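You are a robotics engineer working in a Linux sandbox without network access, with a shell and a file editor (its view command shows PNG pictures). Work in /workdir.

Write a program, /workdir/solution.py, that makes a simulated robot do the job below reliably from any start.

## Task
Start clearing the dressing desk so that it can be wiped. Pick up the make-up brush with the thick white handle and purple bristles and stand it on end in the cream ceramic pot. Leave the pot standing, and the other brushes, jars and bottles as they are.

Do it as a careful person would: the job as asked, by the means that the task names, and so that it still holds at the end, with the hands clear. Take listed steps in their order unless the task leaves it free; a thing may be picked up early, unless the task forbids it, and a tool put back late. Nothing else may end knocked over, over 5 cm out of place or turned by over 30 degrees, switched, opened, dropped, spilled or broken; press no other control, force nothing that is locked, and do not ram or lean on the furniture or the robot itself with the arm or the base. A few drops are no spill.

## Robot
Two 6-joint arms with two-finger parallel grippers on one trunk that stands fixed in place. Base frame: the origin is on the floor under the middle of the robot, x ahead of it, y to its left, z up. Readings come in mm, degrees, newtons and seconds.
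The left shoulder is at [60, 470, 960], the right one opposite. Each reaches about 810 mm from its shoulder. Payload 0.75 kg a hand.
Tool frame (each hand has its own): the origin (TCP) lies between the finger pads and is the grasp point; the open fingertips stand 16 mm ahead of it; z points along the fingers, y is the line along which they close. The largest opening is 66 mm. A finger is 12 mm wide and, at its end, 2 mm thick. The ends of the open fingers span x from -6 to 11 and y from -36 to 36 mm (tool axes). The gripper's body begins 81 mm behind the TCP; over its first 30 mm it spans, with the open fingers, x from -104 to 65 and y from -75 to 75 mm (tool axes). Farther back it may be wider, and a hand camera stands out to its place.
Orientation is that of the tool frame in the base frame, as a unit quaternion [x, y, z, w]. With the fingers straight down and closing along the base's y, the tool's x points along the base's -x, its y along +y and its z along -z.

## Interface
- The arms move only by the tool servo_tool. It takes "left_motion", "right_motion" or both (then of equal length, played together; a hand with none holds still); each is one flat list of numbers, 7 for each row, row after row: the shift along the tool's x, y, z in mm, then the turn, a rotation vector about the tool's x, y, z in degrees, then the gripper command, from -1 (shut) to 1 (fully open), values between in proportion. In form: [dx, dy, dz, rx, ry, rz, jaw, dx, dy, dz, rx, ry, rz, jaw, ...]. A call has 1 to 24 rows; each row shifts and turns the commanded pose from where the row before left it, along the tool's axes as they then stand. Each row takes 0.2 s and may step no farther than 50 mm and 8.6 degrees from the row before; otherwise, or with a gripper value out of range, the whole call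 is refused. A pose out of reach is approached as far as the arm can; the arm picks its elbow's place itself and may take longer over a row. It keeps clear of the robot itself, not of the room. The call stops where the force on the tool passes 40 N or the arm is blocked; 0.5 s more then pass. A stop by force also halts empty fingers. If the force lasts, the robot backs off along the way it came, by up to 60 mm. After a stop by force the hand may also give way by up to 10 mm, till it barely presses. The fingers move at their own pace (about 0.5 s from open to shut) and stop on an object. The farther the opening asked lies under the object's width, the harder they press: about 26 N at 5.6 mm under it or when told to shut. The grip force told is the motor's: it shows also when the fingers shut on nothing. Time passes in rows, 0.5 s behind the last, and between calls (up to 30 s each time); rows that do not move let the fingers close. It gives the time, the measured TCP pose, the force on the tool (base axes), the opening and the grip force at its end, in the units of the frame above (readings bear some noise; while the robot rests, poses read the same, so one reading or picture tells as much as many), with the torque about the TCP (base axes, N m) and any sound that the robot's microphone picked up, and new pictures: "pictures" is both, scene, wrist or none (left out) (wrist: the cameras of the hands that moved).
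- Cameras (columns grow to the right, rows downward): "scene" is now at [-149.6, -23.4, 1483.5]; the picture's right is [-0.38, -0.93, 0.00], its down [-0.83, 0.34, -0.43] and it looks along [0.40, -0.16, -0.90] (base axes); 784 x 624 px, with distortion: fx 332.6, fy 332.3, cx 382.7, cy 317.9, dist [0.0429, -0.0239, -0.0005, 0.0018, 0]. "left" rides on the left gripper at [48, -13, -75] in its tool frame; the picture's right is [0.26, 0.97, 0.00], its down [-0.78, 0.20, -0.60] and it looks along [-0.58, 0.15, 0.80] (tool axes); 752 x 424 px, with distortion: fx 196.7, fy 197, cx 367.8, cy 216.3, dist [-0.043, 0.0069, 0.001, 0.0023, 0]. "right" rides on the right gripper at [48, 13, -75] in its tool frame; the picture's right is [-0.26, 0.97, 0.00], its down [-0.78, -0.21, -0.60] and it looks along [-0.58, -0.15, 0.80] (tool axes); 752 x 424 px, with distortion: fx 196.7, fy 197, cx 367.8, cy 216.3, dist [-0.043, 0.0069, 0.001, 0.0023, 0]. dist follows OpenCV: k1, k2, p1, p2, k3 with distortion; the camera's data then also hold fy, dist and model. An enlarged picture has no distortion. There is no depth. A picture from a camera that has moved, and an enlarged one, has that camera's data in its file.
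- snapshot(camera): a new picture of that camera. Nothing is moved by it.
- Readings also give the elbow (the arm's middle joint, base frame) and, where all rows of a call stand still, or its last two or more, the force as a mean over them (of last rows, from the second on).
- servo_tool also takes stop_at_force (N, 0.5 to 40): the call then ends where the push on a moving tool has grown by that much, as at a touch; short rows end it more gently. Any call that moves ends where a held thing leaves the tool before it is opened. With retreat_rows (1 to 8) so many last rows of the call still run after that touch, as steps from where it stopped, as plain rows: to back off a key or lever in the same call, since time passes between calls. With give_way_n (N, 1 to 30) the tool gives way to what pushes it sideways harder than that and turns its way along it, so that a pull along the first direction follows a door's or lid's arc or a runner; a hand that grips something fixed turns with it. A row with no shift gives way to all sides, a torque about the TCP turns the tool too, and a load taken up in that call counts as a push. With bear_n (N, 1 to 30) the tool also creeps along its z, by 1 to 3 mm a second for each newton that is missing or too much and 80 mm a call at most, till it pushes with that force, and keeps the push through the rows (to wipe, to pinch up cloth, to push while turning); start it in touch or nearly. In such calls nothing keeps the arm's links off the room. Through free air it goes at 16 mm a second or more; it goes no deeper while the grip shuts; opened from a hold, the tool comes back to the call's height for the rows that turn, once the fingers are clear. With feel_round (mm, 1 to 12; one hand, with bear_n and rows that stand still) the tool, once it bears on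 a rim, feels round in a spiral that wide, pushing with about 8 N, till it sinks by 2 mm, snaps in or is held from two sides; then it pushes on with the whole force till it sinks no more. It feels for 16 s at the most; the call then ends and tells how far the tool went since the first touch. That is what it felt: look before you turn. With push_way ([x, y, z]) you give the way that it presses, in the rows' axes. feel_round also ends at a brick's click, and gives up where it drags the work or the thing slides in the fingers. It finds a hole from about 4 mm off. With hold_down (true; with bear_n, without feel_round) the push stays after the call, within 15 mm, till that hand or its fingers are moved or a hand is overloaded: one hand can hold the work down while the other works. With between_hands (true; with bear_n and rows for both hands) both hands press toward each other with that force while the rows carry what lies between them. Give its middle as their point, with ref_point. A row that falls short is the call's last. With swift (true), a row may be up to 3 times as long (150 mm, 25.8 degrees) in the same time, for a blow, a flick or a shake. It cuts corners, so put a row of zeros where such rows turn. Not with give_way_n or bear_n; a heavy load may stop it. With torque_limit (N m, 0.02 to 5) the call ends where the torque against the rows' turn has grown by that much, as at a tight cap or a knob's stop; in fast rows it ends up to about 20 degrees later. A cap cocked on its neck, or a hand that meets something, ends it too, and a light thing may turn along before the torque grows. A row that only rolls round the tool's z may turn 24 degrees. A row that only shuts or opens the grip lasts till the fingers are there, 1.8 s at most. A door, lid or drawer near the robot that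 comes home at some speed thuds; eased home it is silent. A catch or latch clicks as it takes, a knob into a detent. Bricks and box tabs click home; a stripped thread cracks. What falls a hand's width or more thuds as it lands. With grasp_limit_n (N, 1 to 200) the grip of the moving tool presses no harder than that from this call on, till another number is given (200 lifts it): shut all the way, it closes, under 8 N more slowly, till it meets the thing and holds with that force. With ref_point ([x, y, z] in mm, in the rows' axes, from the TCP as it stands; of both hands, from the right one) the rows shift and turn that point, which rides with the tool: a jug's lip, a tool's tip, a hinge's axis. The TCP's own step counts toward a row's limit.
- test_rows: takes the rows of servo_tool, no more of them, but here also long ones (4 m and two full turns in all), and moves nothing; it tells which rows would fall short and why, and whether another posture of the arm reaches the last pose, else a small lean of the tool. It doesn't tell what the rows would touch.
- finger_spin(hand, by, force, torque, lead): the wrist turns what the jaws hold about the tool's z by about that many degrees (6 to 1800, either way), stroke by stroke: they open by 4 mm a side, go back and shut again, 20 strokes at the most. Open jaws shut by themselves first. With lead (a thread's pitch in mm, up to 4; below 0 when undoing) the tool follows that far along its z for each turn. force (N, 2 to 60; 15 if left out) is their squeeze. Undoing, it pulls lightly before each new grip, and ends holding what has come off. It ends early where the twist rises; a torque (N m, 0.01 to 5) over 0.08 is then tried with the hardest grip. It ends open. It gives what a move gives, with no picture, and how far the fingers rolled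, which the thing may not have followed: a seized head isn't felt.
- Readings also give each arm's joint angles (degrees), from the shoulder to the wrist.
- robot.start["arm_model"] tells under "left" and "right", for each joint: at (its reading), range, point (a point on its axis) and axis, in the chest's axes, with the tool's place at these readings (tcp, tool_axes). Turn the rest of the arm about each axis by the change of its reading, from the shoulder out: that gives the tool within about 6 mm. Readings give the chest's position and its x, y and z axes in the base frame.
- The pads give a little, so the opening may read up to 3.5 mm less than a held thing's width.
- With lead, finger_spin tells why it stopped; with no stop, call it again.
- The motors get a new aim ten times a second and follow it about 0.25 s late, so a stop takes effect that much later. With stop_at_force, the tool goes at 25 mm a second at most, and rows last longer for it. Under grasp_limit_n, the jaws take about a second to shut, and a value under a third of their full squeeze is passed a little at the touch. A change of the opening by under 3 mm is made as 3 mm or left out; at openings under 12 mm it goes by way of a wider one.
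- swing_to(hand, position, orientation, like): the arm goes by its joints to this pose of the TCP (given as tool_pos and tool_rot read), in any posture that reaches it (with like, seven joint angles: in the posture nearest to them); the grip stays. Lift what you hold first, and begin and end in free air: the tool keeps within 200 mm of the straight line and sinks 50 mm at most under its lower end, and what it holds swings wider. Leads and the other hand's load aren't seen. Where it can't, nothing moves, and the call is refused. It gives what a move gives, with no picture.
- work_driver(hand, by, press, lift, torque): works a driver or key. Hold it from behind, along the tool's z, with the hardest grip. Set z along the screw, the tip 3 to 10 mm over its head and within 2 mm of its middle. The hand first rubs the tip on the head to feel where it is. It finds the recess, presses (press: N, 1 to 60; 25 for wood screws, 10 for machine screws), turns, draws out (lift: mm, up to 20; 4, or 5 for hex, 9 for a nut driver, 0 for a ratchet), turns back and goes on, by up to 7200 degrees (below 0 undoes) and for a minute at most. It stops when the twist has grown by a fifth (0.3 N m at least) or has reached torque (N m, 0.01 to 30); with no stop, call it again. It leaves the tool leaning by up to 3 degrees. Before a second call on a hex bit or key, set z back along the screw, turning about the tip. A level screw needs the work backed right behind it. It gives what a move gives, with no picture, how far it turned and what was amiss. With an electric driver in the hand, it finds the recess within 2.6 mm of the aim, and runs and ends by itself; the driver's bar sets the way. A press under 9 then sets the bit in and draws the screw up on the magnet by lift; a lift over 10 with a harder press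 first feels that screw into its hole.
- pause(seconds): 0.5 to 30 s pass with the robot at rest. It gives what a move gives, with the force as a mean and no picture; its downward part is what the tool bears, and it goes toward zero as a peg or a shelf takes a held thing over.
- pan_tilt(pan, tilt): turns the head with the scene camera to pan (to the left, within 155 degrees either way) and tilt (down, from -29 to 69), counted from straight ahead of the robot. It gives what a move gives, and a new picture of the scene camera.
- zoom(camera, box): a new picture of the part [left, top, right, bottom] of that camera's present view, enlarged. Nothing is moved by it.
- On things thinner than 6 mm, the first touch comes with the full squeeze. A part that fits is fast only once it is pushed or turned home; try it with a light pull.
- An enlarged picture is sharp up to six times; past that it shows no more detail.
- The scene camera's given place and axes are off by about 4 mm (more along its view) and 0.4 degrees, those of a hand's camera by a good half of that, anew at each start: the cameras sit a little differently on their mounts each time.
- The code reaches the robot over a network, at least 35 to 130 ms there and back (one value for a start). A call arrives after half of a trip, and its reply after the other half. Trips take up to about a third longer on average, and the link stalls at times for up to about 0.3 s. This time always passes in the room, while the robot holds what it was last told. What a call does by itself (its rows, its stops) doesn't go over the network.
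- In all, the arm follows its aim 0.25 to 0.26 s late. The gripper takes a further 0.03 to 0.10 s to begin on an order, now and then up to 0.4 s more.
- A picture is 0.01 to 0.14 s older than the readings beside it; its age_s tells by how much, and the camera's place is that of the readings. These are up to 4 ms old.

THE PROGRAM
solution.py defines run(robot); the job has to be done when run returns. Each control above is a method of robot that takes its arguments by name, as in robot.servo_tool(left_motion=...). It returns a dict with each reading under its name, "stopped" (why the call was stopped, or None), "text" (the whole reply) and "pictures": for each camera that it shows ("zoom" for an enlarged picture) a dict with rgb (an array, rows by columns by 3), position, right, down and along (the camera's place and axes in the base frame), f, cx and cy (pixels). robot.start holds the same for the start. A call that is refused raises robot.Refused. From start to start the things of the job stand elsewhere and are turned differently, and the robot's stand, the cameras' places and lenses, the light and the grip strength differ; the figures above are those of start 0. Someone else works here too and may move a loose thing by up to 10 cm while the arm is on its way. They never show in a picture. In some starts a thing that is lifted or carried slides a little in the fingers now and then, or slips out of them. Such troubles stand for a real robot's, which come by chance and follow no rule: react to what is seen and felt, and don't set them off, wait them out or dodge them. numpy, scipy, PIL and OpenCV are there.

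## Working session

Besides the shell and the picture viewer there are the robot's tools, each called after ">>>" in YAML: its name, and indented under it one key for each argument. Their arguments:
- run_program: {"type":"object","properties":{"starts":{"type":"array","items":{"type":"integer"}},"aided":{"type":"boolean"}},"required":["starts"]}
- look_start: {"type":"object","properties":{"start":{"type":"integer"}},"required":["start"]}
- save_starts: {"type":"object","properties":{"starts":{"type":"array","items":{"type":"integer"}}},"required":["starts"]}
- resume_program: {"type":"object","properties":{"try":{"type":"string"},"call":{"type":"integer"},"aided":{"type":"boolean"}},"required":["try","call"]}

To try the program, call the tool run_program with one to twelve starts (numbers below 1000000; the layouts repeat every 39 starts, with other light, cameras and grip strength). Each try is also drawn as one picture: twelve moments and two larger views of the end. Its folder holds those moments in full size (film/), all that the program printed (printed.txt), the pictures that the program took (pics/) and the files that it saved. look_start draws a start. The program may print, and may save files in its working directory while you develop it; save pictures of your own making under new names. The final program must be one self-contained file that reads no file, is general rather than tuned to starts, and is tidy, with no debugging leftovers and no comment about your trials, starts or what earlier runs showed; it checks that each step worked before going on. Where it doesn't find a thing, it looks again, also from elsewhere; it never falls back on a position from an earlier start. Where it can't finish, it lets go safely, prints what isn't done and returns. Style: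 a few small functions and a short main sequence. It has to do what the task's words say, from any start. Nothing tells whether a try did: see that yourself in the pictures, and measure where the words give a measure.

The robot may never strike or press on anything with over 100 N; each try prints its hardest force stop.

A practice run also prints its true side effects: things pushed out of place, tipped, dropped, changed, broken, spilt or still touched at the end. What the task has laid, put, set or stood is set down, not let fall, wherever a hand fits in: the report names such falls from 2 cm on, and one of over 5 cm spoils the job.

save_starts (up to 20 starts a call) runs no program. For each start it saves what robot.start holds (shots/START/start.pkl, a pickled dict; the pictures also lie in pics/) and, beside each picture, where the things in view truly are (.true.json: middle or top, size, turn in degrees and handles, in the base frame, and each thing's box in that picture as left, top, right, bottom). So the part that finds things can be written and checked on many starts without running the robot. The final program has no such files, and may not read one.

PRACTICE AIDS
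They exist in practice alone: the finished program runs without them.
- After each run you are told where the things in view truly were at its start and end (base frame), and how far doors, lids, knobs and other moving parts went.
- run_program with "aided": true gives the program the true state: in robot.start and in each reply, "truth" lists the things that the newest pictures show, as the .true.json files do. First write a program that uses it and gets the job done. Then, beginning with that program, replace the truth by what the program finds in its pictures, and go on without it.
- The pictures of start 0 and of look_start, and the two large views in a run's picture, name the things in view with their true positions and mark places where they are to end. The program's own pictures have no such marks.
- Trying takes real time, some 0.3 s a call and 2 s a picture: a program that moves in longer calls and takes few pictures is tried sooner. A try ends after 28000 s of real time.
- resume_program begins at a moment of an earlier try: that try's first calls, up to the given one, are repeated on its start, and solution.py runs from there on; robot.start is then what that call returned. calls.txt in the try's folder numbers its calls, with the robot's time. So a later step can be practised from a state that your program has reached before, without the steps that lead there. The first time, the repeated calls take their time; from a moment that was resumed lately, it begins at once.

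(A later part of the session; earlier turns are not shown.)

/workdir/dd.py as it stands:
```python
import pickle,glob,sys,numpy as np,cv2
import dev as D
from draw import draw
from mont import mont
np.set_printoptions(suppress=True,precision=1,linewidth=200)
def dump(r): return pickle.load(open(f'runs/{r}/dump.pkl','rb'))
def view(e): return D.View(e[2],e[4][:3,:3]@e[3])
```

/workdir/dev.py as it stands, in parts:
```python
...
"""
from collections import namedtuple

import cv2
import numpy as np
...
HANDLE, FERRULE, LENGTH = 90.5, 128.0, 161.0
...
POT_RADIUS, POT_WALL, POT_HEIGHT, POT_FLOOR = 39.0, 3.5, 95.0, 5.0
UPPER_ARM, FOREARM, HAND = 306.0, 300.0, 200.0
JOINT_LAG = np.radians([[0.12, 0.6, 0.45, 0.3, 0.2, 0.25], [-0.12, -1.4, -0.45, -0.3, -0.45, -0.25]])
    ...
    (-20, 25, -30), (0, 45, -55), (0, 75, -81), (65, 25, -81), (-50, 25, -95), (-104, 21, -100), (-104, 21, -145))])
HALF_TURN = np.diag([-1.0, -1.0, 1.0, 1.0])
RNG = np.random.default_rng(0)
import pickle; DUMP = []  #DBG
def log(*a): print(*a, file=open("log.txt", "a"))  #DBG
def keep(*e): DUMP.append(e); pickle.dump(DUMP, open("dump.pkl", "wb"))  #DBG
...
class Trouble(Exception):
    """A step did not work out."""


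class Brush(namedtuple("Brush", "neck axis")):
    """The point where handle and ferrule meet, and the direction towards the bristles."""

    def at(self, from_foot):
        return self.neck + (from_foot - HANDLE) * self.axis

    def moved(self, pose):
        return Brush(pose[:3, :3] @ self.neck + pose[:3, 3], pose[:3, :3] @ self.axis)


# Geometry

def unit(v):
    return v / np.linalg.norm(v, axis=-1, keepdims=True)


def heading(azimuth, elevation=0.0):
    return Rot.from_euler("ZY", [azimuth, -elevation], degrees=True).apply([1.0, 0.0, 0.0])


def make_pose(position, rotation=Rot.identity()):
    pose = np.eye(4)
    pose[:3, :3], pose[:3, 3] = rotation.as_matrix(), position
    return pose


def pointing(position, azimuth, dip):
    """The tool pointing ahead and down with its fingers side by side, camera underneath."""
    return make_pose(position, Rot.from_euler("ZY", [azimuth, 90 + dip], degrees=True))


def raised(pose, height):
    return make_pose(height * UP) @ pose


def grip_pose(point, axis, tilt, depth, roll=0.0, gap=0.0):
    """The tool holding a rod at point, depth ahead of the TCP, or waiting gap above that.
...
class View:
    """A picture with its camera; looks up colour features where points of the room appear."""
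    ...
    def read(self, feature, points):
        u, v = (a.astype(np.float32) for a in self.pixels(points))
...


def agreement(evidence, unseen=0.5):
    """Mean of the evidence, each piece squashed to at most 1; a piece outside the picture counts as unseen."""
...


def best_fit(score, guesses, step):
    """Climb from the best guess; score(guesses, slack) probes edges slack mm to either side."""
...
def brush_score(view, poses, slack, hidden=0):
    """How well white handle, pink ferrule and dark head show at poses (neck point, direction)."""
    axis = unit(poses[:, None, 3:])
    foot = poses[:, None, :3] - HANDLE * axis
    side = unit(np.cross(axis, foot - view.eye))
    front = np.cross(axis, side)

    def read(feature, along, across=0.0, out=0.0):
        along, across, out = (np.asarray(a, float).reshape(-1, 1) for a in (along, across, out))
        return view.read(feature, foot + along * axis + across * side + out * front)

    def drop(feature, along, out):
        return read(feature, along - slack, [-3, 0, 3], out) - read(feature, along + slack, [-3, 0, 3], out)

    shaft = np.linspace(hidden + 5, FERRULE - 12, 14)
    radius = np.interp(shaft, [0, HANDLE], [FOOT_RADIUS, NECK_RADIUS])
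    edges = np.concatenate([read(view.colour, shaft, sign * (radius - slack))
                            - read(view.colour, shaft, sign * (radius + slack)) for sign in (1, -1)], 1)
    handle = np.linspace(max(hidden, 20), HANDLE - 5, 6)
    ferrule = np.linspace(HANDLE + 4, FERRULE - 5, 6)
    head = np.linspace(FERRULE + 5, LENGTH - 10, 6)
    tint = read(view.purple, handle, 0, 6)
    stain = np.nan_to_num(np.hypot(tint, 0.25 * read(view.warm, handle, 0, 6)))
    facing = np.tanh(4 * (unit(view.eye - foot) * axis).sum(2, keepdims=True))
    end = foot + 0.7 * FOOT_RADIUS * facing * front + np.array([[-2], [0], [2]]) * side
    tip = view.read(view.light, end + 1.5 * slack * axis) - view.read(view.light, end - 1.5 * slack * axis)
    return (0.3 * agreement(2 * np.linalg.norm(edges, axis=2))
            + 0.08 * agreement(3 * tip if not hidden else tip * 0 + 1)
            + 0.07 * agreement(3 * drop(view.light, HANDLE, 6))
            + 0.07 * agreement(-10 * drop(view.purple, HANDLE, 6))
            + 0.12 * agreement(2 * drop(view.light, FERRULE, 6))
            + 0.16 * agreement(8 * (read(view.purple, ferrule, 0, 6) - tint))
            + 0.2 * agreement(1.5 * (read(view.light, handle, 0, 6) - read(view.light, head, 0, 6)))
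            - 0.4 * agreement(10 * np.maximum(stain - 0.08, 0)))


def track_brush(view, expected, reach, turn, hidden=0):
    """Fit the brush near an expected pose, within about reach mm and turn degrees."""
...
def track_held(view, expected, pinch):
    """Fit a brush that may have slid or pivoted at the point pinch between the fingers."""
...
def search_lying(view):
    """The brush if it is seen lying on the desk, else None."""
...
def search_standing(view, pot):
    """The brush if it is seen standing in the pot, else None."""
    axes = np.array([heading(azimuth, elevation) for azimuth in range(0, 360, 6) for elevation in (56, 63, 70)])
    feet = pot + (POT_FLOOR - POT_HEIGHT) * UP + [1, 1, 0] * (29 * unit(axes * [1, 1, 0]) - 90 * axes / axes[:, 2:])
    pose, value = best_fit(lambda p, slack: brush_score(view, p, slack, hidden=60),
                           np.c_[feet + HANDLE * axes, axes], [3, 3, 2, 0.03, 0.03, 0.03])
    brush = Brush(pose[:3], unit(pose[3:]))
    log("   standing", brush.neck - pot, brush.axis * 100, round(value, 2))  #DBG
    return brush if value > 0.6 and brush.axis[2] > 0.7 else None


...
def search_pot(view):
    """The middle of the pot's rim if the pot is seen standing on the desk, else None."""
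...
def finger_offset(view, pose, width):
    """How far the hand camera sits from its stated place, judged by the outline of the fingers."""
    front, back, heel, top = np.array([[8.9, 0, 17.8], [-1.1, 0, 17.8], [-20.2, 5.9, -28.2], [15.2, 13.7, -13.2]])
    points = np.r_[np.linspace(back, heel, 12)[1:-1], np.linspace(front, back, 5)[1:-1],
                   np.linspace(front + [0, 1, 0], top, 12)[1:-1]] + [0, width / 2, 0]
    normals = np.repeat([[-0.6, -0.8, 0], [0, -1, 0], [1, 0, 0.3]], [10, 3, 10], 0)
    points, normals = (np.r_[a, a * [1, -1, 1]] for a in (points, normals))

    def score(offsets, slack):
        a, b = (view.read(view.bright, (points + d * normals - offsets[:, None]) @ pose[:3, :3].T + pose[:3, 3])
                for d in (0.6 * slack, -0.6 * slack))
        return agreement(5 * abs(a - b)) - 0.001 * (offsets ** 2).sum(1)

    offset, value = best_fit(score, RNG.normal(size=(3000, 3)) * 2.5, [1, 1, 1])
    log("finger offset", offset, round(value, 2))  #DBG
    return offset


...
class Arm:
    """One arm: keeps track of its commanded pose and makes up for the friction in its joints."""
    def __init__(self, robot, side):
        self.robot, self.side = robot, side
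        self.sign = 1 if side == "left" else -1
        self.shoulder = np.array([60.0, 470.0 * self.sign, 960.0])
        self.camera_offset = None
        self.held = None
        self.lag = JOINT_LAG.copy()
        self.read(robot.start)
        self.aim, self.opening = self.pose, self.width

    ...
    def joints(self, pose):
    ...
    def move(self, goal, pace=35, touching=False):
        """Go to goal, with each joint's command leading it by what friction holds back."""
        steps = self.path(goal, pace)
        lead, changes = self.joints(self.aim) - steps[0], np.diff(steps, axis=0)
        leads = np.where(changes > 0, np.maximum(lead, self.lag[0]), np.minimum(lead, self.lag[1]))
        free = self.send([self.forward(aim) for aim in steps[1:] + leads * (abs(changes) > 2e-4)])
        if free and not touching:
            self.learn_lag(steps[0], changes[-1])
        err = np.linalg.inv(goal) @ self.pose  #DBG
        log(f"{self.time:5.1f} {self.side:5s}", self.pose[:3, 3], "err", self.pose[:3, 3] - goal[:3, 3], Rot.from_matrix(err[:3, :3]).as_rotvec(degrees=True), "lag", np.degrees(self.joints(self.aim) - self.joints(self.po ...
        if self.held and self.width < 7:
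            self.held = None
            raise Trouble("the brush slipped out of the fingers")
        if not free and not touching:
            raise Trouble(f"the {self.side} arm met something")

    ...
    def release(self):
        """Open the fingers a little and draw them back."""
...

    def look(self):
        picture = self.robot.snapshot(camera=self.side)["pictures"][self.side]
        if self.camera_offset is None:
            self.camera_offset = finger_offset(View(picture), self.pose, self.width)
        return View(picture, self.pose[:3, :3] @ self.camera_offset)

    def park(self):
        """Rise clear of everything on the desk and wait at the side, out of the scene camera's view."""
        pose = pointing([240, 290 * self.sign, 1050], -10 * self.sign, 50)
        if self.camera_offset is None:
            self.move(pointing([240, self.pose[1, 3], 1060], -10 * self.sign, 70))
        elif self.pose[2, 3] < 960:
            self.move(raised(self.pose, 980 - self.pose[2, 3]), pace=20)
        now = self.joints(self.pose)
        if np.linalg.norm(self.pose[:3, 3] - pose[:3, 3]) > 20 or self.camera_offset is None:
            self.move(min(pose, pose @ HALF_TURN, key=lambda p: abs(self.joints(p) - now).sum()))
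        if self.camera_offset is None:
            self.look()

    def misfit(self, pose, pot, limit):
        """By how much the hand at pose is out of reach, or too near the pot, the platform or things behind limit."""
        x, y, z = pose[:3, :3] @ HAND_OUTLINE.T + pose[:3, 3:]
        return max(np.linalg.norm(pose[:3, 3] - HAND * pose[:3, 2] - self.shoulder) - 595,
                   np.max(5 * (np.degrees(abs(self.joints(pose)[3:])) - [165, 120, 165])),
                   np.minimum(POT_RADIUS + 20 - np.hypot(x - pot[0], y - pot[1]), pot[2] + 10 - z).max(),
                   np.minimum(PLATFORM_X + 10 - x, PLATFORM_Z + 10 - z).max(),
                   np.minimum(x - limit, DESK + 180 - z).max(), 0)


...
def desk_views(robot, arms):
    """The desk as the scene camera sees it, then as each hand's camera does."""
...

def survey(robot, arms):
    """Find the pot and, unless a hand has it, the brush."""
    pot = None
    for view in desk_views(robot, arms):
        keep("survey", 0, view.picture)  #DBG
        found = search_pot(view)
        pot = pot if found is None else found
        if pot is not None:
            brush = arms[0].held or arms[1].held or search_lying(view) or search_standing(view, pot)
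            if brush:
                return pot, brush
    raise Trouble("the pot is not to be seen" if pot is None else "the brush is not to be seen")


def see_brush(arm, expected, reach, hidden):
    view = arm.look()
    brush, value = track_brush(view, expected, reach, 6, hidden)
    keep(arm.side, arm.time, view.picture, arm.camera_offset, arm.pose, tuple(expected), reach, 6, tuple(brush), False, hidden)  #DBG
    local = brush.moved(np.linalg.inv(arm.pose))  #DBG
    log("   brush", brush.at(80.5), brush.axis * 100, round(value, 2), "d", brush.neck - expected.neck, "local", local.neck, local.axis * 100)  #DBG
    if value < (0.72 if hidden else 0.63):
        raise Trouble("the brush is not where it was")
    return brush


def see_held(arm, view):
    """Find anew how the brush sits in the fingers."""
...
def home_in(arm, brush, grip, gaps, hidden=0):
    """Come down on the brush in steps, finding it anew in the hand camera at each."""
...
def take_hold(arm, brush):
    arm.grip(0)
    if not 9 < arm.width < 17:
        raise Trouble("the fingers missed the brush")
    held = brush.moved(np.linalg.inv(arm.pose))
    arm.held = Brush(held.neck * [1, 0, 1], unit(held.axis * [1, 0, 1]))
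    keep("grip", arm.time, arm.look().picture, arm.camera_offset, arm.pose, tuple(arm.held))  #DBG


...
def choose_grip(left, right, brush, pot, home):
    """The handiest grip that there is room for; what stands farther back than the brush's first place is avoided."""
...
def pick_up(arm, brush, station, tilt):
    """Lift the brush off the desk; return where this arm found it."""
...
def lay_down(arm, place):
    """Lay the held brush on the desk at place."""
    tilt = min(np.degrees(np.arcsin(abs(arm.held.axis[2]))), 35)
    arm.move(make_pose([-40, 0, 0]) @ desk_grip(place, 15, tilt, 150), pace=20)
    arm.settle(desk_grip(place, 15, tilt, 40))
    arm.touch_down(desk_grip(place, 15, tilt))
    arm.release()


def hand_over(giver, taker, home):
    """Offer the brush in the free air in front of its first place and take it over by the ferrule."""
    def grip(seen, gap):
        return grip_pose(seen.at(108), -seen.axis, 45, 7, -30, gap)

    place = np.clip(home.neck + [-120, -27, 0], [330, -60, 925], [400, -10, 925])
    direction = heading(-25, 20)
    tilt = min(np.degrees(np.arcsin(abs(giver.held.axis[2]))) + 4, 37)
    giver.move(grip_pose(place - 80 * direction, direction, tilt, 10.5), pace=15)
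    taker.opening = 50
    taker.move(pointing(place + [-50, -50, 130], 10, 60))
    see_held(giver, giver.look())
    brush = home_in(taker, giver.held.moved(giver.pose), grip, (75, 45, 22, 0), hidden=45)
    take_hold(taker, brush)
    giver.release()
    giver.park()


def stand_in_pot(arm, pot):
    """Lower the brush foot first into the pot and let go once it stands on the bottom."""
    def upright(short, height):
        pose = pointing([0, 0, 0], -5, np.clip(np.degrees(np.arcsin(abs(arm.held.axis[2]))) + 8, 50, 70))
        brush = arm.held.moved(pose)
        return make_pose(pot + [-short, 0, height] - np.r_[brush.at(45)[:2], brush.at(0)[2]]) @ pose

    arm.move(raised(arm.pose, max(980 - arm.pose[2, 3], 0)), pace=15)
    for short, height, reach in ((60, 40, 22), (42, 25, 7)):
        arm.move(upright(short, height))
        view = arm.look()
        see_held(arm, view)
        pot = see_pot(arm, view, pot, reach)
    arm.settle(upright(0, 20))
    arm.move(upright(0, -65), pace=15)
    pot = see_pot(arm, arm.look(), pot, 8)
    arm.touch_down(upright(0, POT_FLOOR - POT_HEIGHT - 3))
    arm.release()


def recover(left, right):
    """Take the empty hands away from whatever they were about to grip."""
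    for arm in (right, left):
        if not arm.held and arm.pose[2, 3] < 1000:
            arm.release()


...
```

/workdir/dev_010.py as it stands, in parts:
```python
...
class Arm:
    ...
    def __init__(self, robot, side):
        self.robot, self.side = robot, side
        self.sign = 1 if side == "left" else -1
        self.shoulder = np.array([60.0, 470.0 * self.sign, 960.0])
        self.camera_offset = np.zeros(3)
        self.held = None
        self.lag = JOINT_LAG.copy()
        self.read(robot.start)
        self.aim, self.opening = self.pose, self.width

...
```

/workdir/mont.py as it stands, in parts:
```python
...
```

View /workdir/start0/pics/000_scene.png

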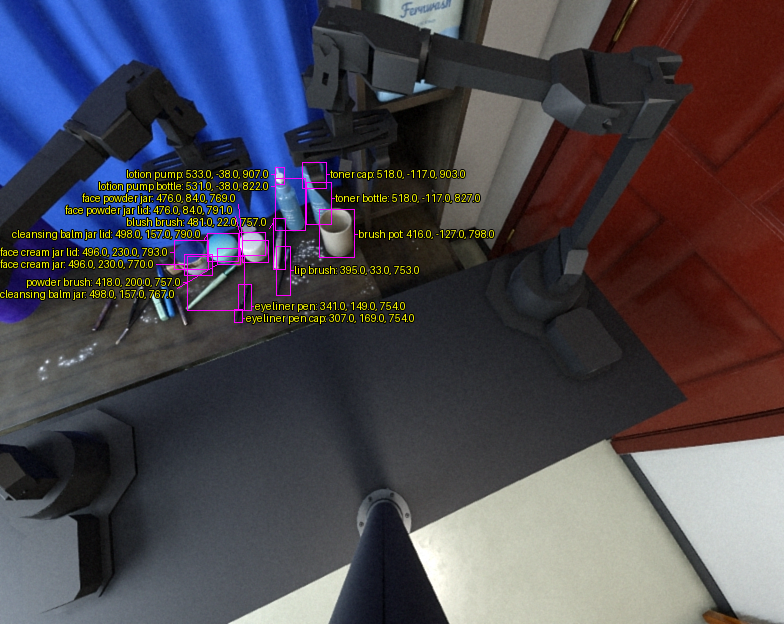

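```bash
cd /workdir && for r in runs/009* runs/01[012]*; do echo -n "$r "; grep -h 'finger offset' $r/log.txt | tr '\n' ' '; grep -h lying $r/log.txt | head -1; done; cat runs/012_start2001/log.txt | cut -c1-170
```

```text
runs/009_start100 finger offset [-3.7 -2.6  5.3] 0.86 finger offset [0.4 1.3 2.6] 0.78 runs/010_start101 finger offset [-1.9 -0.4  2.4] 0.87 finger offset [0.3 0.1 1.8] 0.8 runs/010_start102 finger offset [-1.2 -1.   2.5] 0.92 finger offset [-1.5 -0.4  4.4] 0.78 runs/010_start103 finger offset [ 2.4 -1.6 -0.7] 0.95 finger offset [ 0.6 -2.7  4.3] 0.75 runs/010_start104 finger offset [0.7 0.4 3. ] 0.83 finger offset [ 3.3  2.5 -1.5] 0.75 runs/010_start105 finger offset [-0.6  0.   0.9] 0.89 finger offset [0.1 0.1 2.3] 0.81 runs/010_start106 finger offset [ 1.8 -0.8  0.9] 0.85 finger offset [ 0.4 -1.6  2.6] 0.78 runs/010_start107 finger offset [ 0.6 -0.8 -0.6] 0.86 finger offset [-0.7  3.1  5.6] 0.76 runs/010_start108 finger offset [ 3.3 -2.1 -0.2] 0.95 finger offset [ 1.  -1.   2.4] 0.79 runs/011_start109 finger offset [-1.8  0.9  0.4] 0.78 finger offset [ 3.3 -0.7 -1.5] 0.95    lying [419.2  21.6 756.7] [ 94.2 -33.5   0. ] 0.94
runs/012_start10831 finger offset [-0.4 -0.   0.8] 0.78 finger offset [-0.6 -1.1 -1.8] 0.86    lying [494.4 -85.9 756.7] [ 94.5 -32.6   0. ] 0.93
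runs/012_start11972 finger offset [-1.6 -0.5  3.4] 0.8 finger offset [ 2.5  2.3 -0.8] 0.86    lying [437.7 -78.3 756.7] [ 94.4 -33.1   0. ] 0.93
runs/012_start13004 finger offset [2.6 2.5 1.7] 0.77 finger offset [-0.9  0.9 -1.5] 0.89    lying [541.2 -76.  756.7] [ 93.7 -35.    0. ] 0.88
runs/012_start14159 finger offset [0.2 0.8 1.6] 0.76 finger offset [ 2.9 -2.5  1.5] 0.94    lying [437.   19.7 756.7] [ 94.4 -33.1   0. ] 0.92
runs/012_start2001 finger offset [ 0.7 -0.9  2.8] 0.76 finger offset [ 2.9  0.2 -1.7] 0.85    lying [489.2 -78.7 756.7] [ 94. -34.   0.] 0.92
runs/012_start3117 finger offset [ 3.6  3.7 -0.6] 0.72 finger offset [-2.9  0.9  0.6] 0.95    lying [481.6  22.1 756.7] [ 94.  -34.2   0. ] 0.93
runs/012_start4242 finger offset [-0.8  3.   0.7] 0.78 finger offset [-3.4  1.5  1.1] 0.94    lying [418.5 -25.7 756.7] [ 94.5 -32.6   0. ] 0.95
runs/012_start5309 finger offset [0.9 0.6 3.1] 0.8 finger offset [ 2.6  1.9 -4.3] 0.85    lying [525.5 -24.8 756.7] [ 94.  -34.2   0. ] 0.9
runs/012_start6480 finger offset [3.2 1.7 2.3] 0.79 finger offset [ 4.4 -0.1 -0.9] 0.91    lying [478.4  17.4 756.7] [ 94.5 -32.8   0. ] 0.93
runs/012_start7515 finger offset [ 0.6 -1.9  6.4] 0.74 finger offset [-0.7 -0.   2.5] 0.84    lying [479.9 -22.1 756.7] [ 94.7 -32.    0. ] 0.93
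runs/012_start8623 finger offset [2.5 0.8 0.6] 0.78 finger offset [ 0.1 -0.7 -0.6] 0.94    lying [543.1  18.3 756.7] [ 93.6 -35.2   0. ] 0.87
runs/012_start9790 finger offset [-3.  -1.1  3.2] 0.74 finger offset [-1.1 -1.2  2.7] 0.88    lying [421.2 -75.2 756.7] [ 94.5 -32.8   0. ] 0.94
  2.0 right [ 239.9 -383.5 1064.1] err [-0.1 -1.2  4.1] [-0.3 -1.2  0.5] lag [0.2, -0.48, 0.55, -0.09, -0.25, -0.06] w 66.0 F [7.0, 2.7, 8.4]
  4.0 right [ 239.3 -290.8 1048.3] err [-0.7 -0.8 -1.7] [ 0.6  0.  -0.2] lag [-0.28, 0.35, 0.37, 0.21, -0.9, -0.43] w 66.0 F [0.3, -0.5, 7.6]
finger offset [ 0.7 -0.9  2.8] 0.76
  6.0 left  [ 239.8   13.9 1060.6] err [-0.2 -0.3  0.6] [ 0.2 -0.2 -0.2] lag [-0.02, -1.27, 0.31, 0.12, -0.23, 0.1] w 66.0 F [5.2, -22.3, 6.7]
  8.6 left  [ 238.   291.5 1053.3] err [-2.   1.5  3.3] [ 1.1 -0.7 -1. ] lag [0.54, 0.07, -0.06, 0.04, -0.12, 1.06] w 66.0 F [0.0, -9.1, 4.4]
finger offset [ 2.9  0.2 -1.7] 0.85
   potsearch [ 335.1 -245.2  845. ] 0.6
   lying [489.2 -78.7 756.7] [ 94. -34.   0.] 0.92
   misfits [  0.  144.2   0.    0.   31.4   0. ]
 18.0 left  [393.3  25.9 986.3] err [1.2 4.  2.4] [ 0.1 -0.1  0.1] lag [0.17, 1.18, -0.86, -0.05, 0.05, 0.49] w 23.5 F [-8.9, 14.4, -2.8]
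 19.6 left  [432.4 -57.1 861.3] err [ 0.3  1.  -2.6] [ 0.1 -0.4  0.2] lag [-0.18, 0.94, -0.77, 0.09, 0.06, 0.09] w 23.5 F [-10.5, 21.0, -0.1]
   brush [477.2 -77.4 754.8] [ 94.4 -33.1   0.5] 0.93 d [-12.    1.4  -1.9] local [ -7.7   4.1 121.5] [84.5 -1.1 53.5]
 21.9 left  [419.4 -57.  799.7] err [-0.3  0.3 -2. ] [ 0.  -0.4  0.1] lag [-0.24, 0.71, 0.38, 0.61, -0.39, -0.56] w 23.5 F [3.0, -4.8, 4.3]
   brush [479.6 -73.3 753.3] [ 94.9 -31.4   0.3] 0.92 d [ 2.5  4.3 -1.5] local [35.7 -4.8 78.1] [84.3 -1.9 53.8]
 23.2 left  [422.7 -52.5 773.2] err [ 0.7  1.7 -1.1] [ 0.2 -0.1 -0.1] lag [0.14, 0.83, 0.14, 0.47, -0.35, -0.32] w 23.5 F [-0.6, -0.3, 4.0]
   brush [481.8 -71.9 753. ] [ 94.9 -31.4  -0.4] 0.84 d [ 2.2  1.4 -0.4] local [49.5  0.1 56.4] [83.6  0.4 54.8]
 24.6 left  [426.1 -53.8 763.7] err [ 1.9 -1.   4.3] [-0.2  0.6 -0.2] lag [0.19, 1.19, -0.77, 0.03, -0.15, 0.06] w 23.3 F [-11.9, 17.9, 8.0]
 26.8 left  [426.1 -54.5 763.8] grip 0 12.0 28.0
 28.1 left  [423.6 -50.9 769. ] err [ -2.5   3.6 -14.8] [ 0.7 -1.2  0.4] lag [-0.03, -1.97, 0.36, 0.28, 0.12, 0.1] w 12.0 F [10.6, -20.9, -10.3]
 30.3 left  [397.6 -43.1 874.7] err [-1.  -0.2  0.7] [ 0.2  0.1 -0.2] lag [-0.01, -1.93, 0.39, -0.21, -0.09, 0.7] w 12.0 F [8.6, -19.6, -5.3]
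 32.7 left  [300.8 -24.3 905.1] err [-0.2 -0.5  4.3] [-0.2  0.4 -0.5] lag [-0.03, -1.5, 0.37, 0.27, -0.46, 0.02] w 11.8 F [3.4, -17.2, -7.0]
 34.7 right [ 328.3 -111.7 1052.4] err [-0.3 -1.7 -2.6] [ 0.5  0.  -0.5] lag [-0.36, 0.45, -0.91, 0.66, 0.12, -0.35] w 49.9 F [-7.0, -13.3, -6.0]
   held 0.79 s 27.1 -> 27.3 tilt 34 -> 37 [49.8  0.2 47.9] [79.5  0.2 60.6]
 37.4 right [348.4 -88.  992.2] err [ 3.1 -0.1 -0.8] [ 0.  -0.7  0.2] lag [-0.31, 0.34, 0.64, 1.17, -0.17, -0.69] w 49.9 F [1.1, 1.9, 5.7]
   brush [347.7 -60.6 927.7] [ 83.9 -44.5  31.2] 0.84 d [ -5.6 -12.4   9.6] local [-25.9  -7.4  60.3] [-71.7  -5.9 -69.5]
 38.8 right [355.2 -89.8 978.1] err [1.1 1.2 0.3] [-0.4 -0.2 -0.1] lag [-0.34, 0.37, 0.68, 1.02, -0.21, -0.6] w 49.9 F [2.0, 2.7, 7.1]
   brush [348.8 -60.5 927.8] [ 84.5 -43.6  30.9] 0.84 d [1.2 0.1 0.1] local [-16.5  -1.4  50.8] [-71.5   1.2 -69.9]
 40.0 right [368.6 -82.3 960.7] err [2.2 1.3 1.8] [-0.5 -0.2 -0.2] lag [-0.23, 0.3, -0.31, 0.73, -0.28, -0.42] w 49.9 F [-13.5, -10.3, -0.8]
 40.8 right [368.2 -85.  957.9] err [ 1.8 -1.4 -1. ] [ 0.2 -0.3 -0.3] lag [0.08, -1.03, 0.64, 0.39, 0.2, 0.11] w 49.9 F [9.1, 8.0, 1.4]
   brush [348.7 -61.1 928.1] [ 84.4 -43.6  31.3] 0.86 d [-0.1 -0.6  0.4] local [ 2.3  1.  34.7] [-70.8  -0.5 -70.6]
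 42.0 right [377.4 -77.  942. ] err [0.8 0.1 0.7] [-0.1 -0.1 -0.3] lag [0.14, 0.32, -0.33, 0.81, -0.47, -0.25] w 49.9 F [-12.9, -11.5, -1.2]
   brush [349.7 -60.9 927.7] [ 84.6 -43.6  30.8] 0.85 d [ 1.   0.2 -0.5] local [14.8 -0.4 20.4] [-71.2  -0.4 -70.3]
 44.5 right [377.5 -77.8 940.6] grip 0 13.0 28.2
 46.8 left  [299.6 -23.7 907. ] grip 25.8 25.9 0.0
 48.6 left  [254.   -2.2 942.3] err [0.2 0.  3. ] [0.2 0.4 0.1] lag [0.06, -1.39, 0.47, -0.23, -0.45, 0.29] w 25.9 F [2.5, -14.9, -6.5]
 49.6 left  [253.8  -3.1 982.8] err [-0.2 -0.9  2.8] [-0.5  0.6 -0.2] lag [0.31, -1.2, -0.88, -0.99, 0.04, 0.99] w 25.9 F [-0.4, 0.1, -9.1]
 52.0 left  [ 235.8  291.3 1052.3] err [-4.2  1.3  2.3] [-1.5  0.3 -0.3] lag [0.93, 0.34, -0.21, -0.64, 0.32, 1.01] w 25.9 F [2.6, -9.8, 3.6]
 53.2 right [378.5 -78.5 970.3] err [ 1.  -0.7 -9.7] [0.8 0.3 0.4] lag [0.01, -1.98, -0.46, 0.46, 0.25, 0.07] w 13.0 F [-0.8, -0.8, -9.0]
 56.2 right [ 281.2 -247.  1003.8] err [-0.6 -1.2  4.2] [-0.4  0.2  0.8] lag [0.24, -1.15, 0.74, -0.26, -0.65, 0.27] w 13.0 F [5.9, 11.9, 2.6]
   held 0.84 s 109.0 -> 110.8 tilt 44 -> 43 [18.1 -1.  19.5] [-73.7  -0.3 -67.6]
   pot [ 322.8 -248.9  842.8] 0.67 foot [-59.9   4.7  45.5]
 57.4 right [ 288.6 -250.   984.3] err [-0.2 -1.2  0.3] [ 0.1 -0.2  0.2] lag [-0.37, 0.52, 0.54, -0.04, -0.79, -0.1] w 13.0 F [-2.6, 2.7, 6.4]
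   held 0.84 s 110.9 -> 110.7 tilt 43 -> 44 [18.2 -0.7 19.1] [-72.1  -0.6 -69.3]
   pot [ 324.4 -248.6  841.6] 0.64 foot [-47.7  -0.3  26.4]
 59.1 right [ 332.6 -248.8  976.7] err [-0.6  0.2 -0.8] [-0.1  0.   0.4] lag [-0.44, 0.56, -0.64, 0.88, -0.57, -0.94] w 12.5 F [-8.8, -9.5, -2.1]
 60.9 right [ 334.3 -251.2  892.2] err [ 1.1 -2.2 -0.3] [ 0.2 -0.1  0.3] lag [-0.11, 0.61, 0.38, 0.32, -0.54, -0.35] w 10.1 F [0.3, 4.0, 6.2]
   pot [ 327.6 -248.5  843.5] 0.73 foot [ -8.1  -1.4 -67.2]
 62.9 right [ 337.7 -250.7  866.3] err [ 1.3 -1.8 -0.1] [ 0.  -0.1  0.2] lag [-0.01, 0.68, 0.3, 0.58, -0.39, -0.48] w 10.1 F [0.5, 2.1, 9.8]
 65.3 right [ 339.1 -251.2  867.3] grip 24.1 24.2 0.1
 67.1 right [ 302.1 -249.2  915. ] err [ 0.4 -1.2  0.9] [ 0.3 -0.   0.4] lag [0.19, -1.17, -0.49, 0.71, -0.1, -0.77] w 24.2 F [2.1, -1.4, -10.6]
 68.5 right [ 302.4 -249.5  979.5] err [ 0.3 -0.3 -0.5] [ 0.2 -0.2 -0.1] lag [-0.47, -1.39, -0.61, 1.14, -0.06, -1.09] w 24.2 F [-0.6, 0.1, -9.3]
 69.9 right [ 238.1 -291.2 1050.3] err [-1.9 -1.2  0.3] [-0.4  0.3 -0.2] lag [0.13, -0.82, 0.37, 0.57, -0.11, -0.4] w 24.2 F [4.3, 7.2, 2.5]
   potsearch [ 332.7 -243.6  845. ] 0.58
   lying [451.8 253.2 756.7] [96.3 26.9  0. ] 0.59
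   standing [-16.1   8.9 -11.6] [-45.1  22.5  86.4] 0.53
 77.2 left  [ 283.1   92.1 1031.9] err [3.1 2.1 1.9] [ 0.7  0.1 -0.5] lag [0.16, 1.15, -0.91, -0.02, 0.48, -0.38] w 25.9 F [-8.7, 14.7, -6.8]
 79.7 left  [ 239.3  289.7 1051.5] err [-0.7 -0.3  1.5] [ 0.6 -0.3 -0.8] lag [0.21, -0.03, -0.02, 0.24, -0.17, 0.43] w 25.9 F [4.0, -7.9, 5.4]
   potsearch [ 317.8 -267.   845. ] 0.34
   lying [363.4 214.9 756.7] [ 26.3 -96.5   0. ] 0.49
   standing [-11.  -39.7 -10.2] [-13.6 -19.1  97.2] 0.61
```

```bash
cd /workdir && python3 - <<'EOF'
import glob,re
for r in sorted(glob.glob('runs/009*')+glob.glob('runs/01[012]*')):
    out={'left':[],'right':[]}; on={'left':False,'right':False}
    for l in open(r+'/log.txt'):
        w=l.split()
        if len(w)>2 and w[1] in out:
            s=w[1]
            if ' grip 0 ' in l: on[s]=True; out[s].append('G'+w[-2])
            elif ' grip ' in l: on[s]=False
            elif on[s]: out[s].append(re.search(r' w (\S+)',l).group(1))
    print(r[5:],' '.join(out['left']),' | ',' '.join(out['right']))
EOF
ls runs/012_start2001 runs/012_start2001/film
```

```text
009_start100 G11.8 11.8 11.8 11.8  |  G11.5 11.5 11.5 11.5 11.5 11.5 11.5
010_start101 G12.0 12.0 12.0 12.0  |  G13.6 13.6 13.6 13.6 13.6 13.6 13.6 13.6
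010_start102 G11.8 11.8 11.8 11.8  |  G14.1 14.1 14.1 14.1 14.1 14.1 14.1
010_start103 G11.9 11.9 11.9 11.9  |  G13.3 12.9 12.6 12.6 12.6 12.6 12.6 12.6 12.6
010_start104 G11.7 11.7 11.7 11.7  |  G11.7 11.5 11.5 11.5 11.5 11.5 11.5 11.5 11.5
010_start105 G12.0 12.0 12.0 12.0  |  G13.8 13.2 13.0 13.0 13.0 12.8 12.8
010_start106 G12.0 12.0 12.0 12.0  |  G13.7 13.7 13.3 13.3 12.9 12.9 12.9
010_start107 G11.7 11.7 11.7 11.7  |  G13.6 13.6 13.4 13.4 13.4 13.4 13.4 13.4 13.4
010_start108 G11.8 11.8 11.8 11.8  |  G12.5 12.5 12.5 12.5 12.5 12.5 12.5
011_start109 G11.9 11.9 11.9 11.9  |  G11.5 11.5 11.5 11.5 11.5 11.5 11.5
012_start10831 G11.8 11.8 11.8 11.8  |  G12.5 12.5 12.2 12.2 12.2 12.2 12.2
012_start11972 G12.0 12.0 12.0 12.0  |  G13.8 13.8 13.1 13.1 13.1 13.1 13.1 13.1
012_start13004 G11.7 11.7 11.7 11.7  |  G11.1 11.1 10.4 10.4 10.4 10.4 10.4
012_start14159 G11.9 11.9 11.9 11.9  |  G12.4 12.2 12.2 12.2 12.2 12.2 12.2
012_start2001 G12.0 12.0 12.0 11.8  |  G13.0 13.0 13.0 13.0 12.5 10.1 10.1
012_start3117 G11.7 11.7 11.7 11.7  |  G9.6 9.4 9.4 9.4 9.4 9.4 9.4
012_start4242 G11.9 11.9 11.9 11.9 11.9  |  G9.0 G10.1 9.7 9.7 9.7 9.7 9.7 9.7
012_start5309 G11.7 11.7 11.7 11.7  |  G11.7 11.7 11.3 11.3 11.3 11.3 11.3
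012_start6480 G11.8 11.8 11.8 11.7  |  G14.0 14.0 14.0 14.0 14.0 14.0 14.0 14.0 14.0
012_start7515 G11.8 11.8 11.8 11.8  |  G13.4 13.4 13.2 13.2 13.2 13.2 13.2 13.0
012_start8623 G11.9 11.9 11.9 11.9  |  G13.2 13.2 13.0 13.0 13.0 13.0 13.0
012_start9790 G11.8 11.8 11.8 11.7  |  G13.0 13.0 13.0 13.0 13.0 13.0 13.0 13.0
runs/012_start2001:
calls.txt
dump.pkl
film
film.png
log.txt
pics
printed.txt
solution.py

runs/012_start2001/film:
00_0s.png
01_6s.png
02_16s.png
03_22s.png
04_27s.png
05_39s.png
06_44s.png
07_56s.png
08_63s.png
09_68s.png
10_77s.png
11_80s.png
```

```bash
cd /workdir && cp dev.py dev_012.py && python3 - <<'EOF'
s=open('dev.py').read()
def rep(a,b,n=1):
    global s
    assert s.count(a)==n,(s.count(a),a)
    s=s.replace(a,b)
rep("from collections import namedtuple\n","from collections import namedtuple\nfrom contextlib import contextmanager\n")
rep("UPPER_ARM, FOREARM, HAND =","HOLD_WIDTHS = (7.0, 17.0)\nUPPER_ARM, FOREARM, HAND =")
rep("HALF_TURN = np.diag([-1.0, -1.0, 1.0, 1.0])\n","HALF_TURN = np.diag([-1.0, -1.0, 1.0, 1.0])\nROUNDS = 8\n")
rep('''    """A step did not work out."""
''','''    """A step did not work out."""


@contextmanager
def setbacks(robot):
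    """Report a step that goes wrong and carry on after it."""
    try:
        yield
    except (Trouble, robot.Refused) as trouble:
        print("Setback:", trouble)
        log("TROUBLE", trouble)  #DBG
''')
rep('''        return Brush(pose[:3, :3] @ self.neck + pose[:3, 3], pose[:3, :3] @ self.axis)
''','''        return Brush(pose[:3, :3] @ self.neck + pose[:3, 3], pose[:3, :3] @ self.axis)

    def slope(self):
        return np.degrees(np.arcsin(abs(self.axis[2])))

    def stands(self):
        return self.axis[2] > 0.7
''')
rep('''    facing = np.tanh(4 * (unit(view.eye - foot)''','''    collar = read(view.purple, HANDLE - slack * np.array([1, 1, 2, 2]), [-3, 3, -3, 3], 6) - tint[:, -2:-1]
    facing = np.tanh(4 * (unit(view.eye - foot)''')
rep('''            + 0.08 * agreement(3 * tip if not hidden else tip * 0 + 1)
''','''            + 0.08 * agreement(np.ones_like(tip) if hidden else 3 * tip)
''')
rep('''            + 0.12 * agreement(2 * drop(view.light, FERRULE, 6))
''','''            - 0.1 * agreement(15 * abs(collar), 0)
            + 0.12 * agreement(2 * drop(view.light, FERRULE, 6))
''')
rep('''    stain = np.nan_to_num(np.hypot(tint, 0.25 * read(view.warm, handle, 0, 6)))''','''    stain = np.hypot(tint, 0.25 * read(view.warm, handle, 0, 6))''')
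rep("- 0.4 * agreement(10 * np.maximum(stain - 0.08, 0)))","- 0.4 * agreement(10 * np.maximum(stain - 0.08, 0), 0))")
rep('''    """How well white handle, pink ferrule and dark head show at poses (neck point, direction)."""''',
'''    """How well white handle, pink ferrule and dark head show at poses (neck point, direction).

    The first hidden mm of the handle are taken to be covered.
    """''')
a=s.index("    axes = np.array([heading(azimuth, elevation) for azimuth"); b=s.index("    brush = Brush(pose[:3], unit(pose[3:]))\n    log(\"   standing\"")
s=s[:a]+'''    feet, at_rim = pot + RNG.uniform(-29, 29, (2, 30000, 3)) * [1, 1, 0]
    feet[:, 2] += POT_FLOOR - POT_HEIGHT
    axes = unit(at_rim - feet)
    pose, value = best_fit(lambda p, slack: brush_score(view, p, slack, hidden=60),
                           np.c_[feet + HANDLE * axes, axes], [3, 3, 2, 0.03, 0.03, 0.03])
'''+s[b:]
rep("and brush.axis[2] > 0.7 else None","and brush.stands() else None")
rep("    return offset\n","    return offset if value > 0.5 else np.zeros(3)\n")
rep("        self.camera_offset = None\n","        self.camera_offset = np.zeros(3)\n")
rep("if self.held and self.width < 7:","if self.held and self.width < HOLD_WIDTHS[0]:")
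a=s.index("    def look(self):"); b=s.index("    def misfit(self")
s=s[:a]+'''    def look(self):
        picture = self.robot.snapshot(camera=self.side)["pictures"][self.side]
        return View(picture, self.pose[:3, :3] @ self.camera_offset)

    def rise(self):
        """Go straight up until the hand is clear of everything on the desk."""
        if self.pose[2, 3] < 965:
            self.move(raised(self.pose, 980 - self.pose[2, 3]), pace=15)

    def park(self):
        """Wait at the side, out of the scene camera's view."""
        self.rise()
        pose, now = pointing([240, 290 * self.sign, 1050], -10 * self.sign, 50), self.joints(self.pose)
        pose = min(pose, pose @ HALF_TURN, key=lambda p: abs(self.joints(p) - now).sum())
        if abs(self.joints(pose) - now).max() > 0.08:
            self.move(pose)

    def get_ready(self):
        """Leave the starting pose and find out where the hand camera really sits."""
        self.move(pointing([240, self.pose[1, 3], 1060], -10 * self.sign, 70))
        self.park()
        self.camera_offset = finger_offset(self.look(), self.pose, self.width)

'''+s[b:]
a=s.index("def survey(robot, arms):"); b=s.index("def see_brush(")
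s=s[:a]+'''def survey(robot, arms):
    """Park the hands, an empty one first; find the pot and, unless a hand has it, the brush."""
    for arm in sorted(arms, key=lambda a: bool(a.held)):
        arm.park()
    pot = None
    for view in desk_views(robot, arms):
        keep("survey", 0, view.picture)  #DBG
        found = search_pot(view)
        pot = pot if found is None else found
        if pot is None:
            continue
        if any(arm.held for arm in arms):
            return pot, None
        brush = search_lying(view) or search_standing(view, pot)
        if brush:
            return pot, brush
    raise Trouble("the pot is not to be seen" if pot is None else "the brush is not to be seen")


'''+s[b:]
rep("track_brush(view, expected, reach, 6, hidden)","track_brush(view, expected, reach, 8, hidden)")
rep('''    if not 9 < arm.width < 17:
        raise''','''    if not HOLD_WIDTHS[0] < arm.width < HOLD_WIDTHS[1]:
        arm.release()
        raise''')
rep("min(np.degrees(np.arcsin(abs(arm.held.axis[2]))), 35)","min(arm.held.slope(), 35)")
rep("np.clip(np.degrees(np.arcsin(abs(arm.held.axis[2]))) + 8, 50, 70)","np.clip(arm.held.slope() + 8, 50, 70)")
rep("    arm.move(raised(arm.pose, max(980 - arm.pose[2, 3], 0)), pace=15)\n","    arm.rise()\n")
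a=s.index("def hand_over("); b=s.index("def stand_in_pot(")
s=s[:a]+'''def fetch(left, right, brush, pot, home):
    """Pick the brush up; where only the right hand reaches its handle, that hand lays it back at its first place."""
    arm, station, tilt = choose_grip(left, right, brush, pot, home)
    found = pick_up(arm, brush, station, tilt)
    if arm is right and station < HANDLE:
        lay_down(right, home.moved(make_pose(found.neck - brush.neck)))


def take_over(giver, taker, home):
    """Offer the brush in the free air in front of its first place and take it by the ferrule."""
    def grip(seen, gap):
        return grip_pose(seen.at(108), -seen.axis, 45, 7, -30, gap)

    place = np.clip(home.neck + [-120, -27, 0], [330, -60, 925], [400, -10, 925])
    direction = heading(-25, 20)
    giver.move(grip_pose(place - 80 * direction, direction, min(giver.held.slope() + 4, 37), 10.5), pace=15)
    taker.opening = 50
    taker.move(pointing(place + [-50, -50, 130], 10, 60))
    see_held(giver, giver.look())
    take_hold(taker, home_in(taker, giver.held.moved(giver.pose), grip, (75, 45, 22, 0), hidden=45))
    giver.release()


def hand_over(giver, taker, home):
    """Pass the brush from hand to hand; if that fails twice, lay it down to be picked up afresh."""
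    for _ in range(2):
        with setbacks(giver.robot):
            take_over(giver, taker, home)
        if not giver.held:
            giver.park()
            return
        taker.park()
    lay_down(giver, home)


'''+s[b:]
a=s.index("def recover(")
s=s[:a]+'''def give_up(robot, arms, home):
    for arm in sorted(arms, key=lambda a: bool(a.held)):
        with setbacks(robot):
            arm.park()
            if arm.held:
                lay_down(arm, home)
                arm.park()
    print("Not done: the brush was not seen standing in the pot.")


def run(robot):
    left, right = arms = Arm(robot, "left"), Arm(robot, "right")
    for arm in (right, left):
        with setbacks(robot):
            arm.get_ready()
    home = None
    for _ in range(ROUNDS):
        with setbacks(robot):
            pot, brush = survey(robot, arms)
            if brush and brush.stands():
                print("The brush stands in the pot.")
                return
            if brush:
                home = home or brush
                fetch(left, right, brush, pot, home)
            if left.held:
                hand_over(left, right, home)
            if right.held:
                stand_in_pot(right, pot)
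    give_up(robot, arms, home)
'''
open('dev.py','w').write(s)
EOF
cat > t11.py <<'EOF'
from dd import *
import dev,time
L=[]
D.log=lambda *a:L.append(a)
for r in sorted(glob.glob('runs/011*')+glob.glob('runs/012*')):
    r=r[5:]; out=r[9:]
    for e in dump(r):
        if e[0]=='survey':
            v=D.View(e[2]); p=D.search_pot(v); pv=L[-1][-1]
            if p is None: p=pot
            pot=p
            D.search_lying(v); lv=L[-1][-1]; t=time.time(); D.search_standing(v,p); s=L[-1]
            out+=f' | p{pv} l{lv} s{s[-1]} {s[1]} {s[2]}'
    print(out, round(time.time()-t,1))
EOF
python3 t11.py
```

```text
109 | p0.76 l0.91 s0.5 [-13.   13.3 -20.6] [-52.2   7.5  84.9] | p0.74 l0.64 s0.73 [ 20.8  -4.7 -13.9] [57.2  4.7 81.9] 0.3
10831 | p0.6 l0.88 s0.53 [-26.8 -23.8  -4.5] [ 34.1 -20.4  91.8] | p0.55 l0.55 s0.72 [ 15.8  11.1 -10.6] [53.8 10.1 83.7] 0.3
11972 | p0.56 l0.9 s0.5 [-13.1  20.6 -13.1] [-44.6  20.5  87.1] | p0.54 l0.54 s0.77 [-0.3 13.3 26.8] [39.8 20.4 89.4] 0.3
13004 | p0.59 l0.83 s0.54 [-20.6 -28.1 -13.3] [ 10.3 -17.6  97.9] | p0.57 l0.59 s0.76 [-5.   2.   9.5] [ -2.2   1.1 100. ] 0.3
14159 | p0.81 l0.89 s0.51 [-16.6  17.4 -14.3] [-47.4   4.5  88. ] | p0.77 l0.59 s0.75 [11.3 -4.9 -0.4] [ 48.3 -17.5  85.8] 0.3
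2001 | p0.6 l0.87 s0.52 [-22.9 -24.7  -8.8] [ 30.7 -20.3  93. ] | p0.58 l0.57 s0.77 [-13.6   7.5  18.2] [ -2.1   2.  100. ] | p0.35 l0.54 s0.68 [-22.    0.1  18.3] [ 5.4  6.  99.7] 0.3
3117 | p0.71 l0.88 s0.47 [ -6.9 -23.7 -34.7] [ 22.1 -57.   79.1] | p0.73 l0.63 s0.72 [12.6 -5.6 -1.8] [ 39.3 -34.3  85.3] 0.3
4242 | p0.85 l0.93 s0.5 [-22.9   3.7 -13.2] [-43.   22.9  87.3] | p0.78 l0.59 s0.69 [-29.2   9.5   1.7] [-24.6  21.4  94.5] 0.3
5309 | p0.82 l0.84 s0.51 [-23.2 -23.9 -12.3] [ 36.6 -35.5  86. ] | p0.81 l0.56 s0.67 [ 23.5  -8.7 -12.1] [ 28.3 -19.2  94. ] 0.3
6480 | p0.76 l0.89 s0.52 [-26.1  -5.6  -8.3] [-47.1  19.6  86. ] | p0.74 l0.62 s0.74 [11.8 -6.5 -2.1] [ 48.6 -20.3  85. ] 0.3
7515 | p0.75 l0.88 s0.53 [-34.4 -14.7  -9.3] [-44.3 -40.8  79.8] | p0.71 l0.6 s0.74 [23.2 -2.8 -9.3] [32.7 -5.7 94.3] 0.3
8623 | p0.56 l0.84 s0.49 [-28.3 -25.6   5.6] [ 18.2 -17.   96.9] | p0.58 l0.57 s0.73 [16.7 -7.3 -5.2] [57.3 -5.2 81.8] 0.3
9790 | p0.74 l0.91 s0.49 [-19.   14.9 -12.6] [-47.  15.  87.] | p0.72 l0.57 s0.74 [ 16.9  -5.8 -10.5] [ 53.3 -13.8  83.4] 0.3
```

```bash
cd /workdir && cat > t12.py <<'EOF'
from dd import *
D.log=lambda *a:None
rng=np.random.default_rng(1)
T={0:[],45:[],'H':[]};F={0:[],45:[]}
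for r in sorted(glob.glob('runs/009*')+glob.glob('runs/01[012]*')):
    r=r[5:]; out=r[9:]
    for e in dump(r):
        if e[0] in('left','right') and not e[9]:
            v=view(e); hid=e[10] if len(e)>10 else (45 if e[0]=='right' else 0)
            b,val=D.track_brush(v,D.Brush(*e[5]),e[6],8,hid); T[hid].append(val)
            a=rng.uniform(0,6.28); sh=np.array([np.cos(a),np.sin(a),0])*rng.uniform(50,100)
            f,fv=D.track_brush(v,D.Brush(b.neck+sh,b.axis),e[6],8,hid)
            if np.linalg.norm(f.neck-b.neck)>10: F[hid].append(fv)
            out+=f' {val:.2f}/{np.linalg.norm(b.neck-e[8][0]):.0f}({fv:.2f})'
        elif e[0] in('left','right'):
            ex=D.Brush(*e[5]); pinch=ex.at(D.HANDLE+(e[4][:3,3]+9*e[4][:3,2]-ex.neck)@ex.axis); h,hv=D.track_held(view(e),ex,pinch); T['H'].append(hv); out+=f' H{hv:.2f}'
    print(out)
for k in T: print(k,np.sort(T[k])[:8].round(2).tolist(), np.sort(F.get(k,[0]))[-8:].round(2).tolist())
EOF
time python3 t12.py
```

```text
100 0.85/0(0.39) 0.84/0(0.52) 0.75/0(0.16) 0.81/4(0.81) 0.84/2(0.27) 0.84/0(0.33) 0.82/1(0.45) H0.83 H0.89
101 0.89/1(0.61) 0.82/0(0.45) 0.70/0(0.44) 0.84/3(0.84) 0.86/1(0.59) 0.86/1(0.57) 0.85/1(0.49) H0.77 H0.75
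102 0.87/1(0.54) 0.85/0(0.28) 0.73/0(0.29) 0.85/2(0.53) 0.88/2(0.57) 0.88/1(0.45) 0.86/1(0.48) H0.80 H0.81
103 0.85/0(0.85) 0.86/0(0.41) 0.76/0(0.41) 0.84/3(0.57) 0.86/2(0.50) 0.86/1(0.58) 0.84/2(0.49) H0.83 H0.84
104 0.89/0(0.39) 0.84/0(0.42) 0.82/0(0.36) 0.82/3(0.36) 0.83/3(0.39) 0.83/3(0.60) 0.81/3(0.44) H0.87 H0.85
105 0.85/0(0.59) 0.85/0(0.49) 0.72/0(0.25) 0.85/3(0.39) 0.87/2(0.36) 0.87/1(0.37) 0.87/3(0.39) H0.80 H0.83
106 0.85/0(0.85) 0.84/0(0.25) 0.80/0(0.39) 0.85/2(0.85) 0.85/2(0.36) 0.85/1(0.64) 0.85/1(0.33) H0.77 H0.79
107 0.89/1(0.42) 0.81/0(0.15) 0.78/0(0.42) 0.82/2(0.49) 0.83/1(0.58) 0.85/1(0.54) 0.84/2(0.59) H0.81 H0.83
108 0.86/0(0.58) 0.83/0(0.26) 0.81/0(0.40) 0.85/2(0.39) 0.84/1(0.48) 0.84/2(0.40) 0.84/4(0.57) H0.88 H0.87
109 0.91/0(0.50) 0.69/0(0.21) 0.64/0(0.12) H0.72 0.82/2(0.69) 0.83/5(0.33) 0.82/6(0.54) 0.82/4(0.45) H0.82 H0.88
10831 0.93/0(0.47) 0.84/0(0.30) 0.77/0(0.44) H0.74 0.85/2(0.60) 0.84/2(0.55) 0.85/1(0.41) 0.83/4(0.45) H0.81 H0.80
11972 0.93/1(0.59) 0.82/0(0.49) 0.76/0(0.37) H0.79 0.83/2(0.55) 0.84/2(0.22) 0.84/1(0.63) 0.83/4(0.58) H0.85 H0.83
13004 0.90/0(0.47) 0.84/0(0.39) 0.72/0(0.33) H0.74 0.85/6(0.59) 0.85/3(0.51) 0.84/6(0.62) 0.85/3(0.46) H0.84 H0.84
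14159 0.91/1(0.59) 0.81/0(0.29) 0.78/0(0.41) H0.70 0.84/4(0.41) 0.85/3(0.30) 0.85/3(0.45) 0.86/5(0.65) H0.84 H0.84
2001 0.88/0(0.44) 0.89/0(0.41) 0.80/0(0.19) H0.79 0.83/3(0.54) 0.82/2(0.46) 0.84/3(0.35) 0.83/3(0.34) H0.81 H0.82
3117 0.86/0(0.45) 0.85/1(0.35) 0.69/0(0.38) H0.73 0.82/11(0.81) 0.85/6(0.33) 0.83/6(0.43) 0.82/5(0.50) H0.82 H0.88
4242 0.84/1(0.56) 0.85/0(0.25) 0.74/0(0.49) H0.76 0.80/1(0.63) 0.82/3(0.55) 0.84/3(0.41) 0.76/10(0.54) H0.74 0.79/2(0.59) 0.83/3(0.30) 0.79/3(0.62) 0.80/12(0.59) H0.76 H0.72
5309 0.86/1(0.86) 0.88/0(0.37) 0.80/0(0.24) H0.76 0.84/4(0.60) 0.82/3(0.43) 0.84/3(0.57) 0.83/4(0.61) H0.85 H0.83
6480 0.87/0(0.41) 0.83/1(0.42) 0.68/0(0.43) H0.75 0.81/2(0.62) 0.86/1(0.38) 0.85/1(0.36) 0.85/4(0.49) H0.80 H0.79
7515 0.88/1(0.88) 0.84/0(0.47) 0.65/1(0.51) H0.73 0.82/4(0.82) 0.85/2(0.28) 0.86/0(0.55) 0.86/3(0.38) H0.80 H0.83
8623 0.84/0(0.30) 0.86/0(0.42) 0.80/0(0.44) H0.75 0.79/6(0.49) 0.83/3(0.43) 0.81/4(0.67) 0.80/4(0.45) H0.89 H0.85
9790 0.87/0(0.66) 0.84/0(0.38) 0.72/1(0.48) H0.80 0.83/4(0.65) 0.83/1(0.35) 0.83/1(0.49) 0.83/3(0.58) H0.80 H0.83
0 [0.64, 0.65, 0.68, 0.69, 0.69, 0.7, 0.72, 0.72] [0.54, 0.56, 0.58, 0.59, 0.59, 0.59, 0.61, 0.66]
45 [0.76, 0.79, 0.79, 0.79, 0.8, 0.8, 0.8, 0.81] [0.62, 0.63, 0.63, 0.64, 0.65, 0.65, 0.67, 0.69]
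H [0.7, 0.72, 0.72, 0.73, 0.73, 0.74, 0.74, 0.74] [0]
real	0m52.049s
user	0m51.957s
sys	0m0.200s
```

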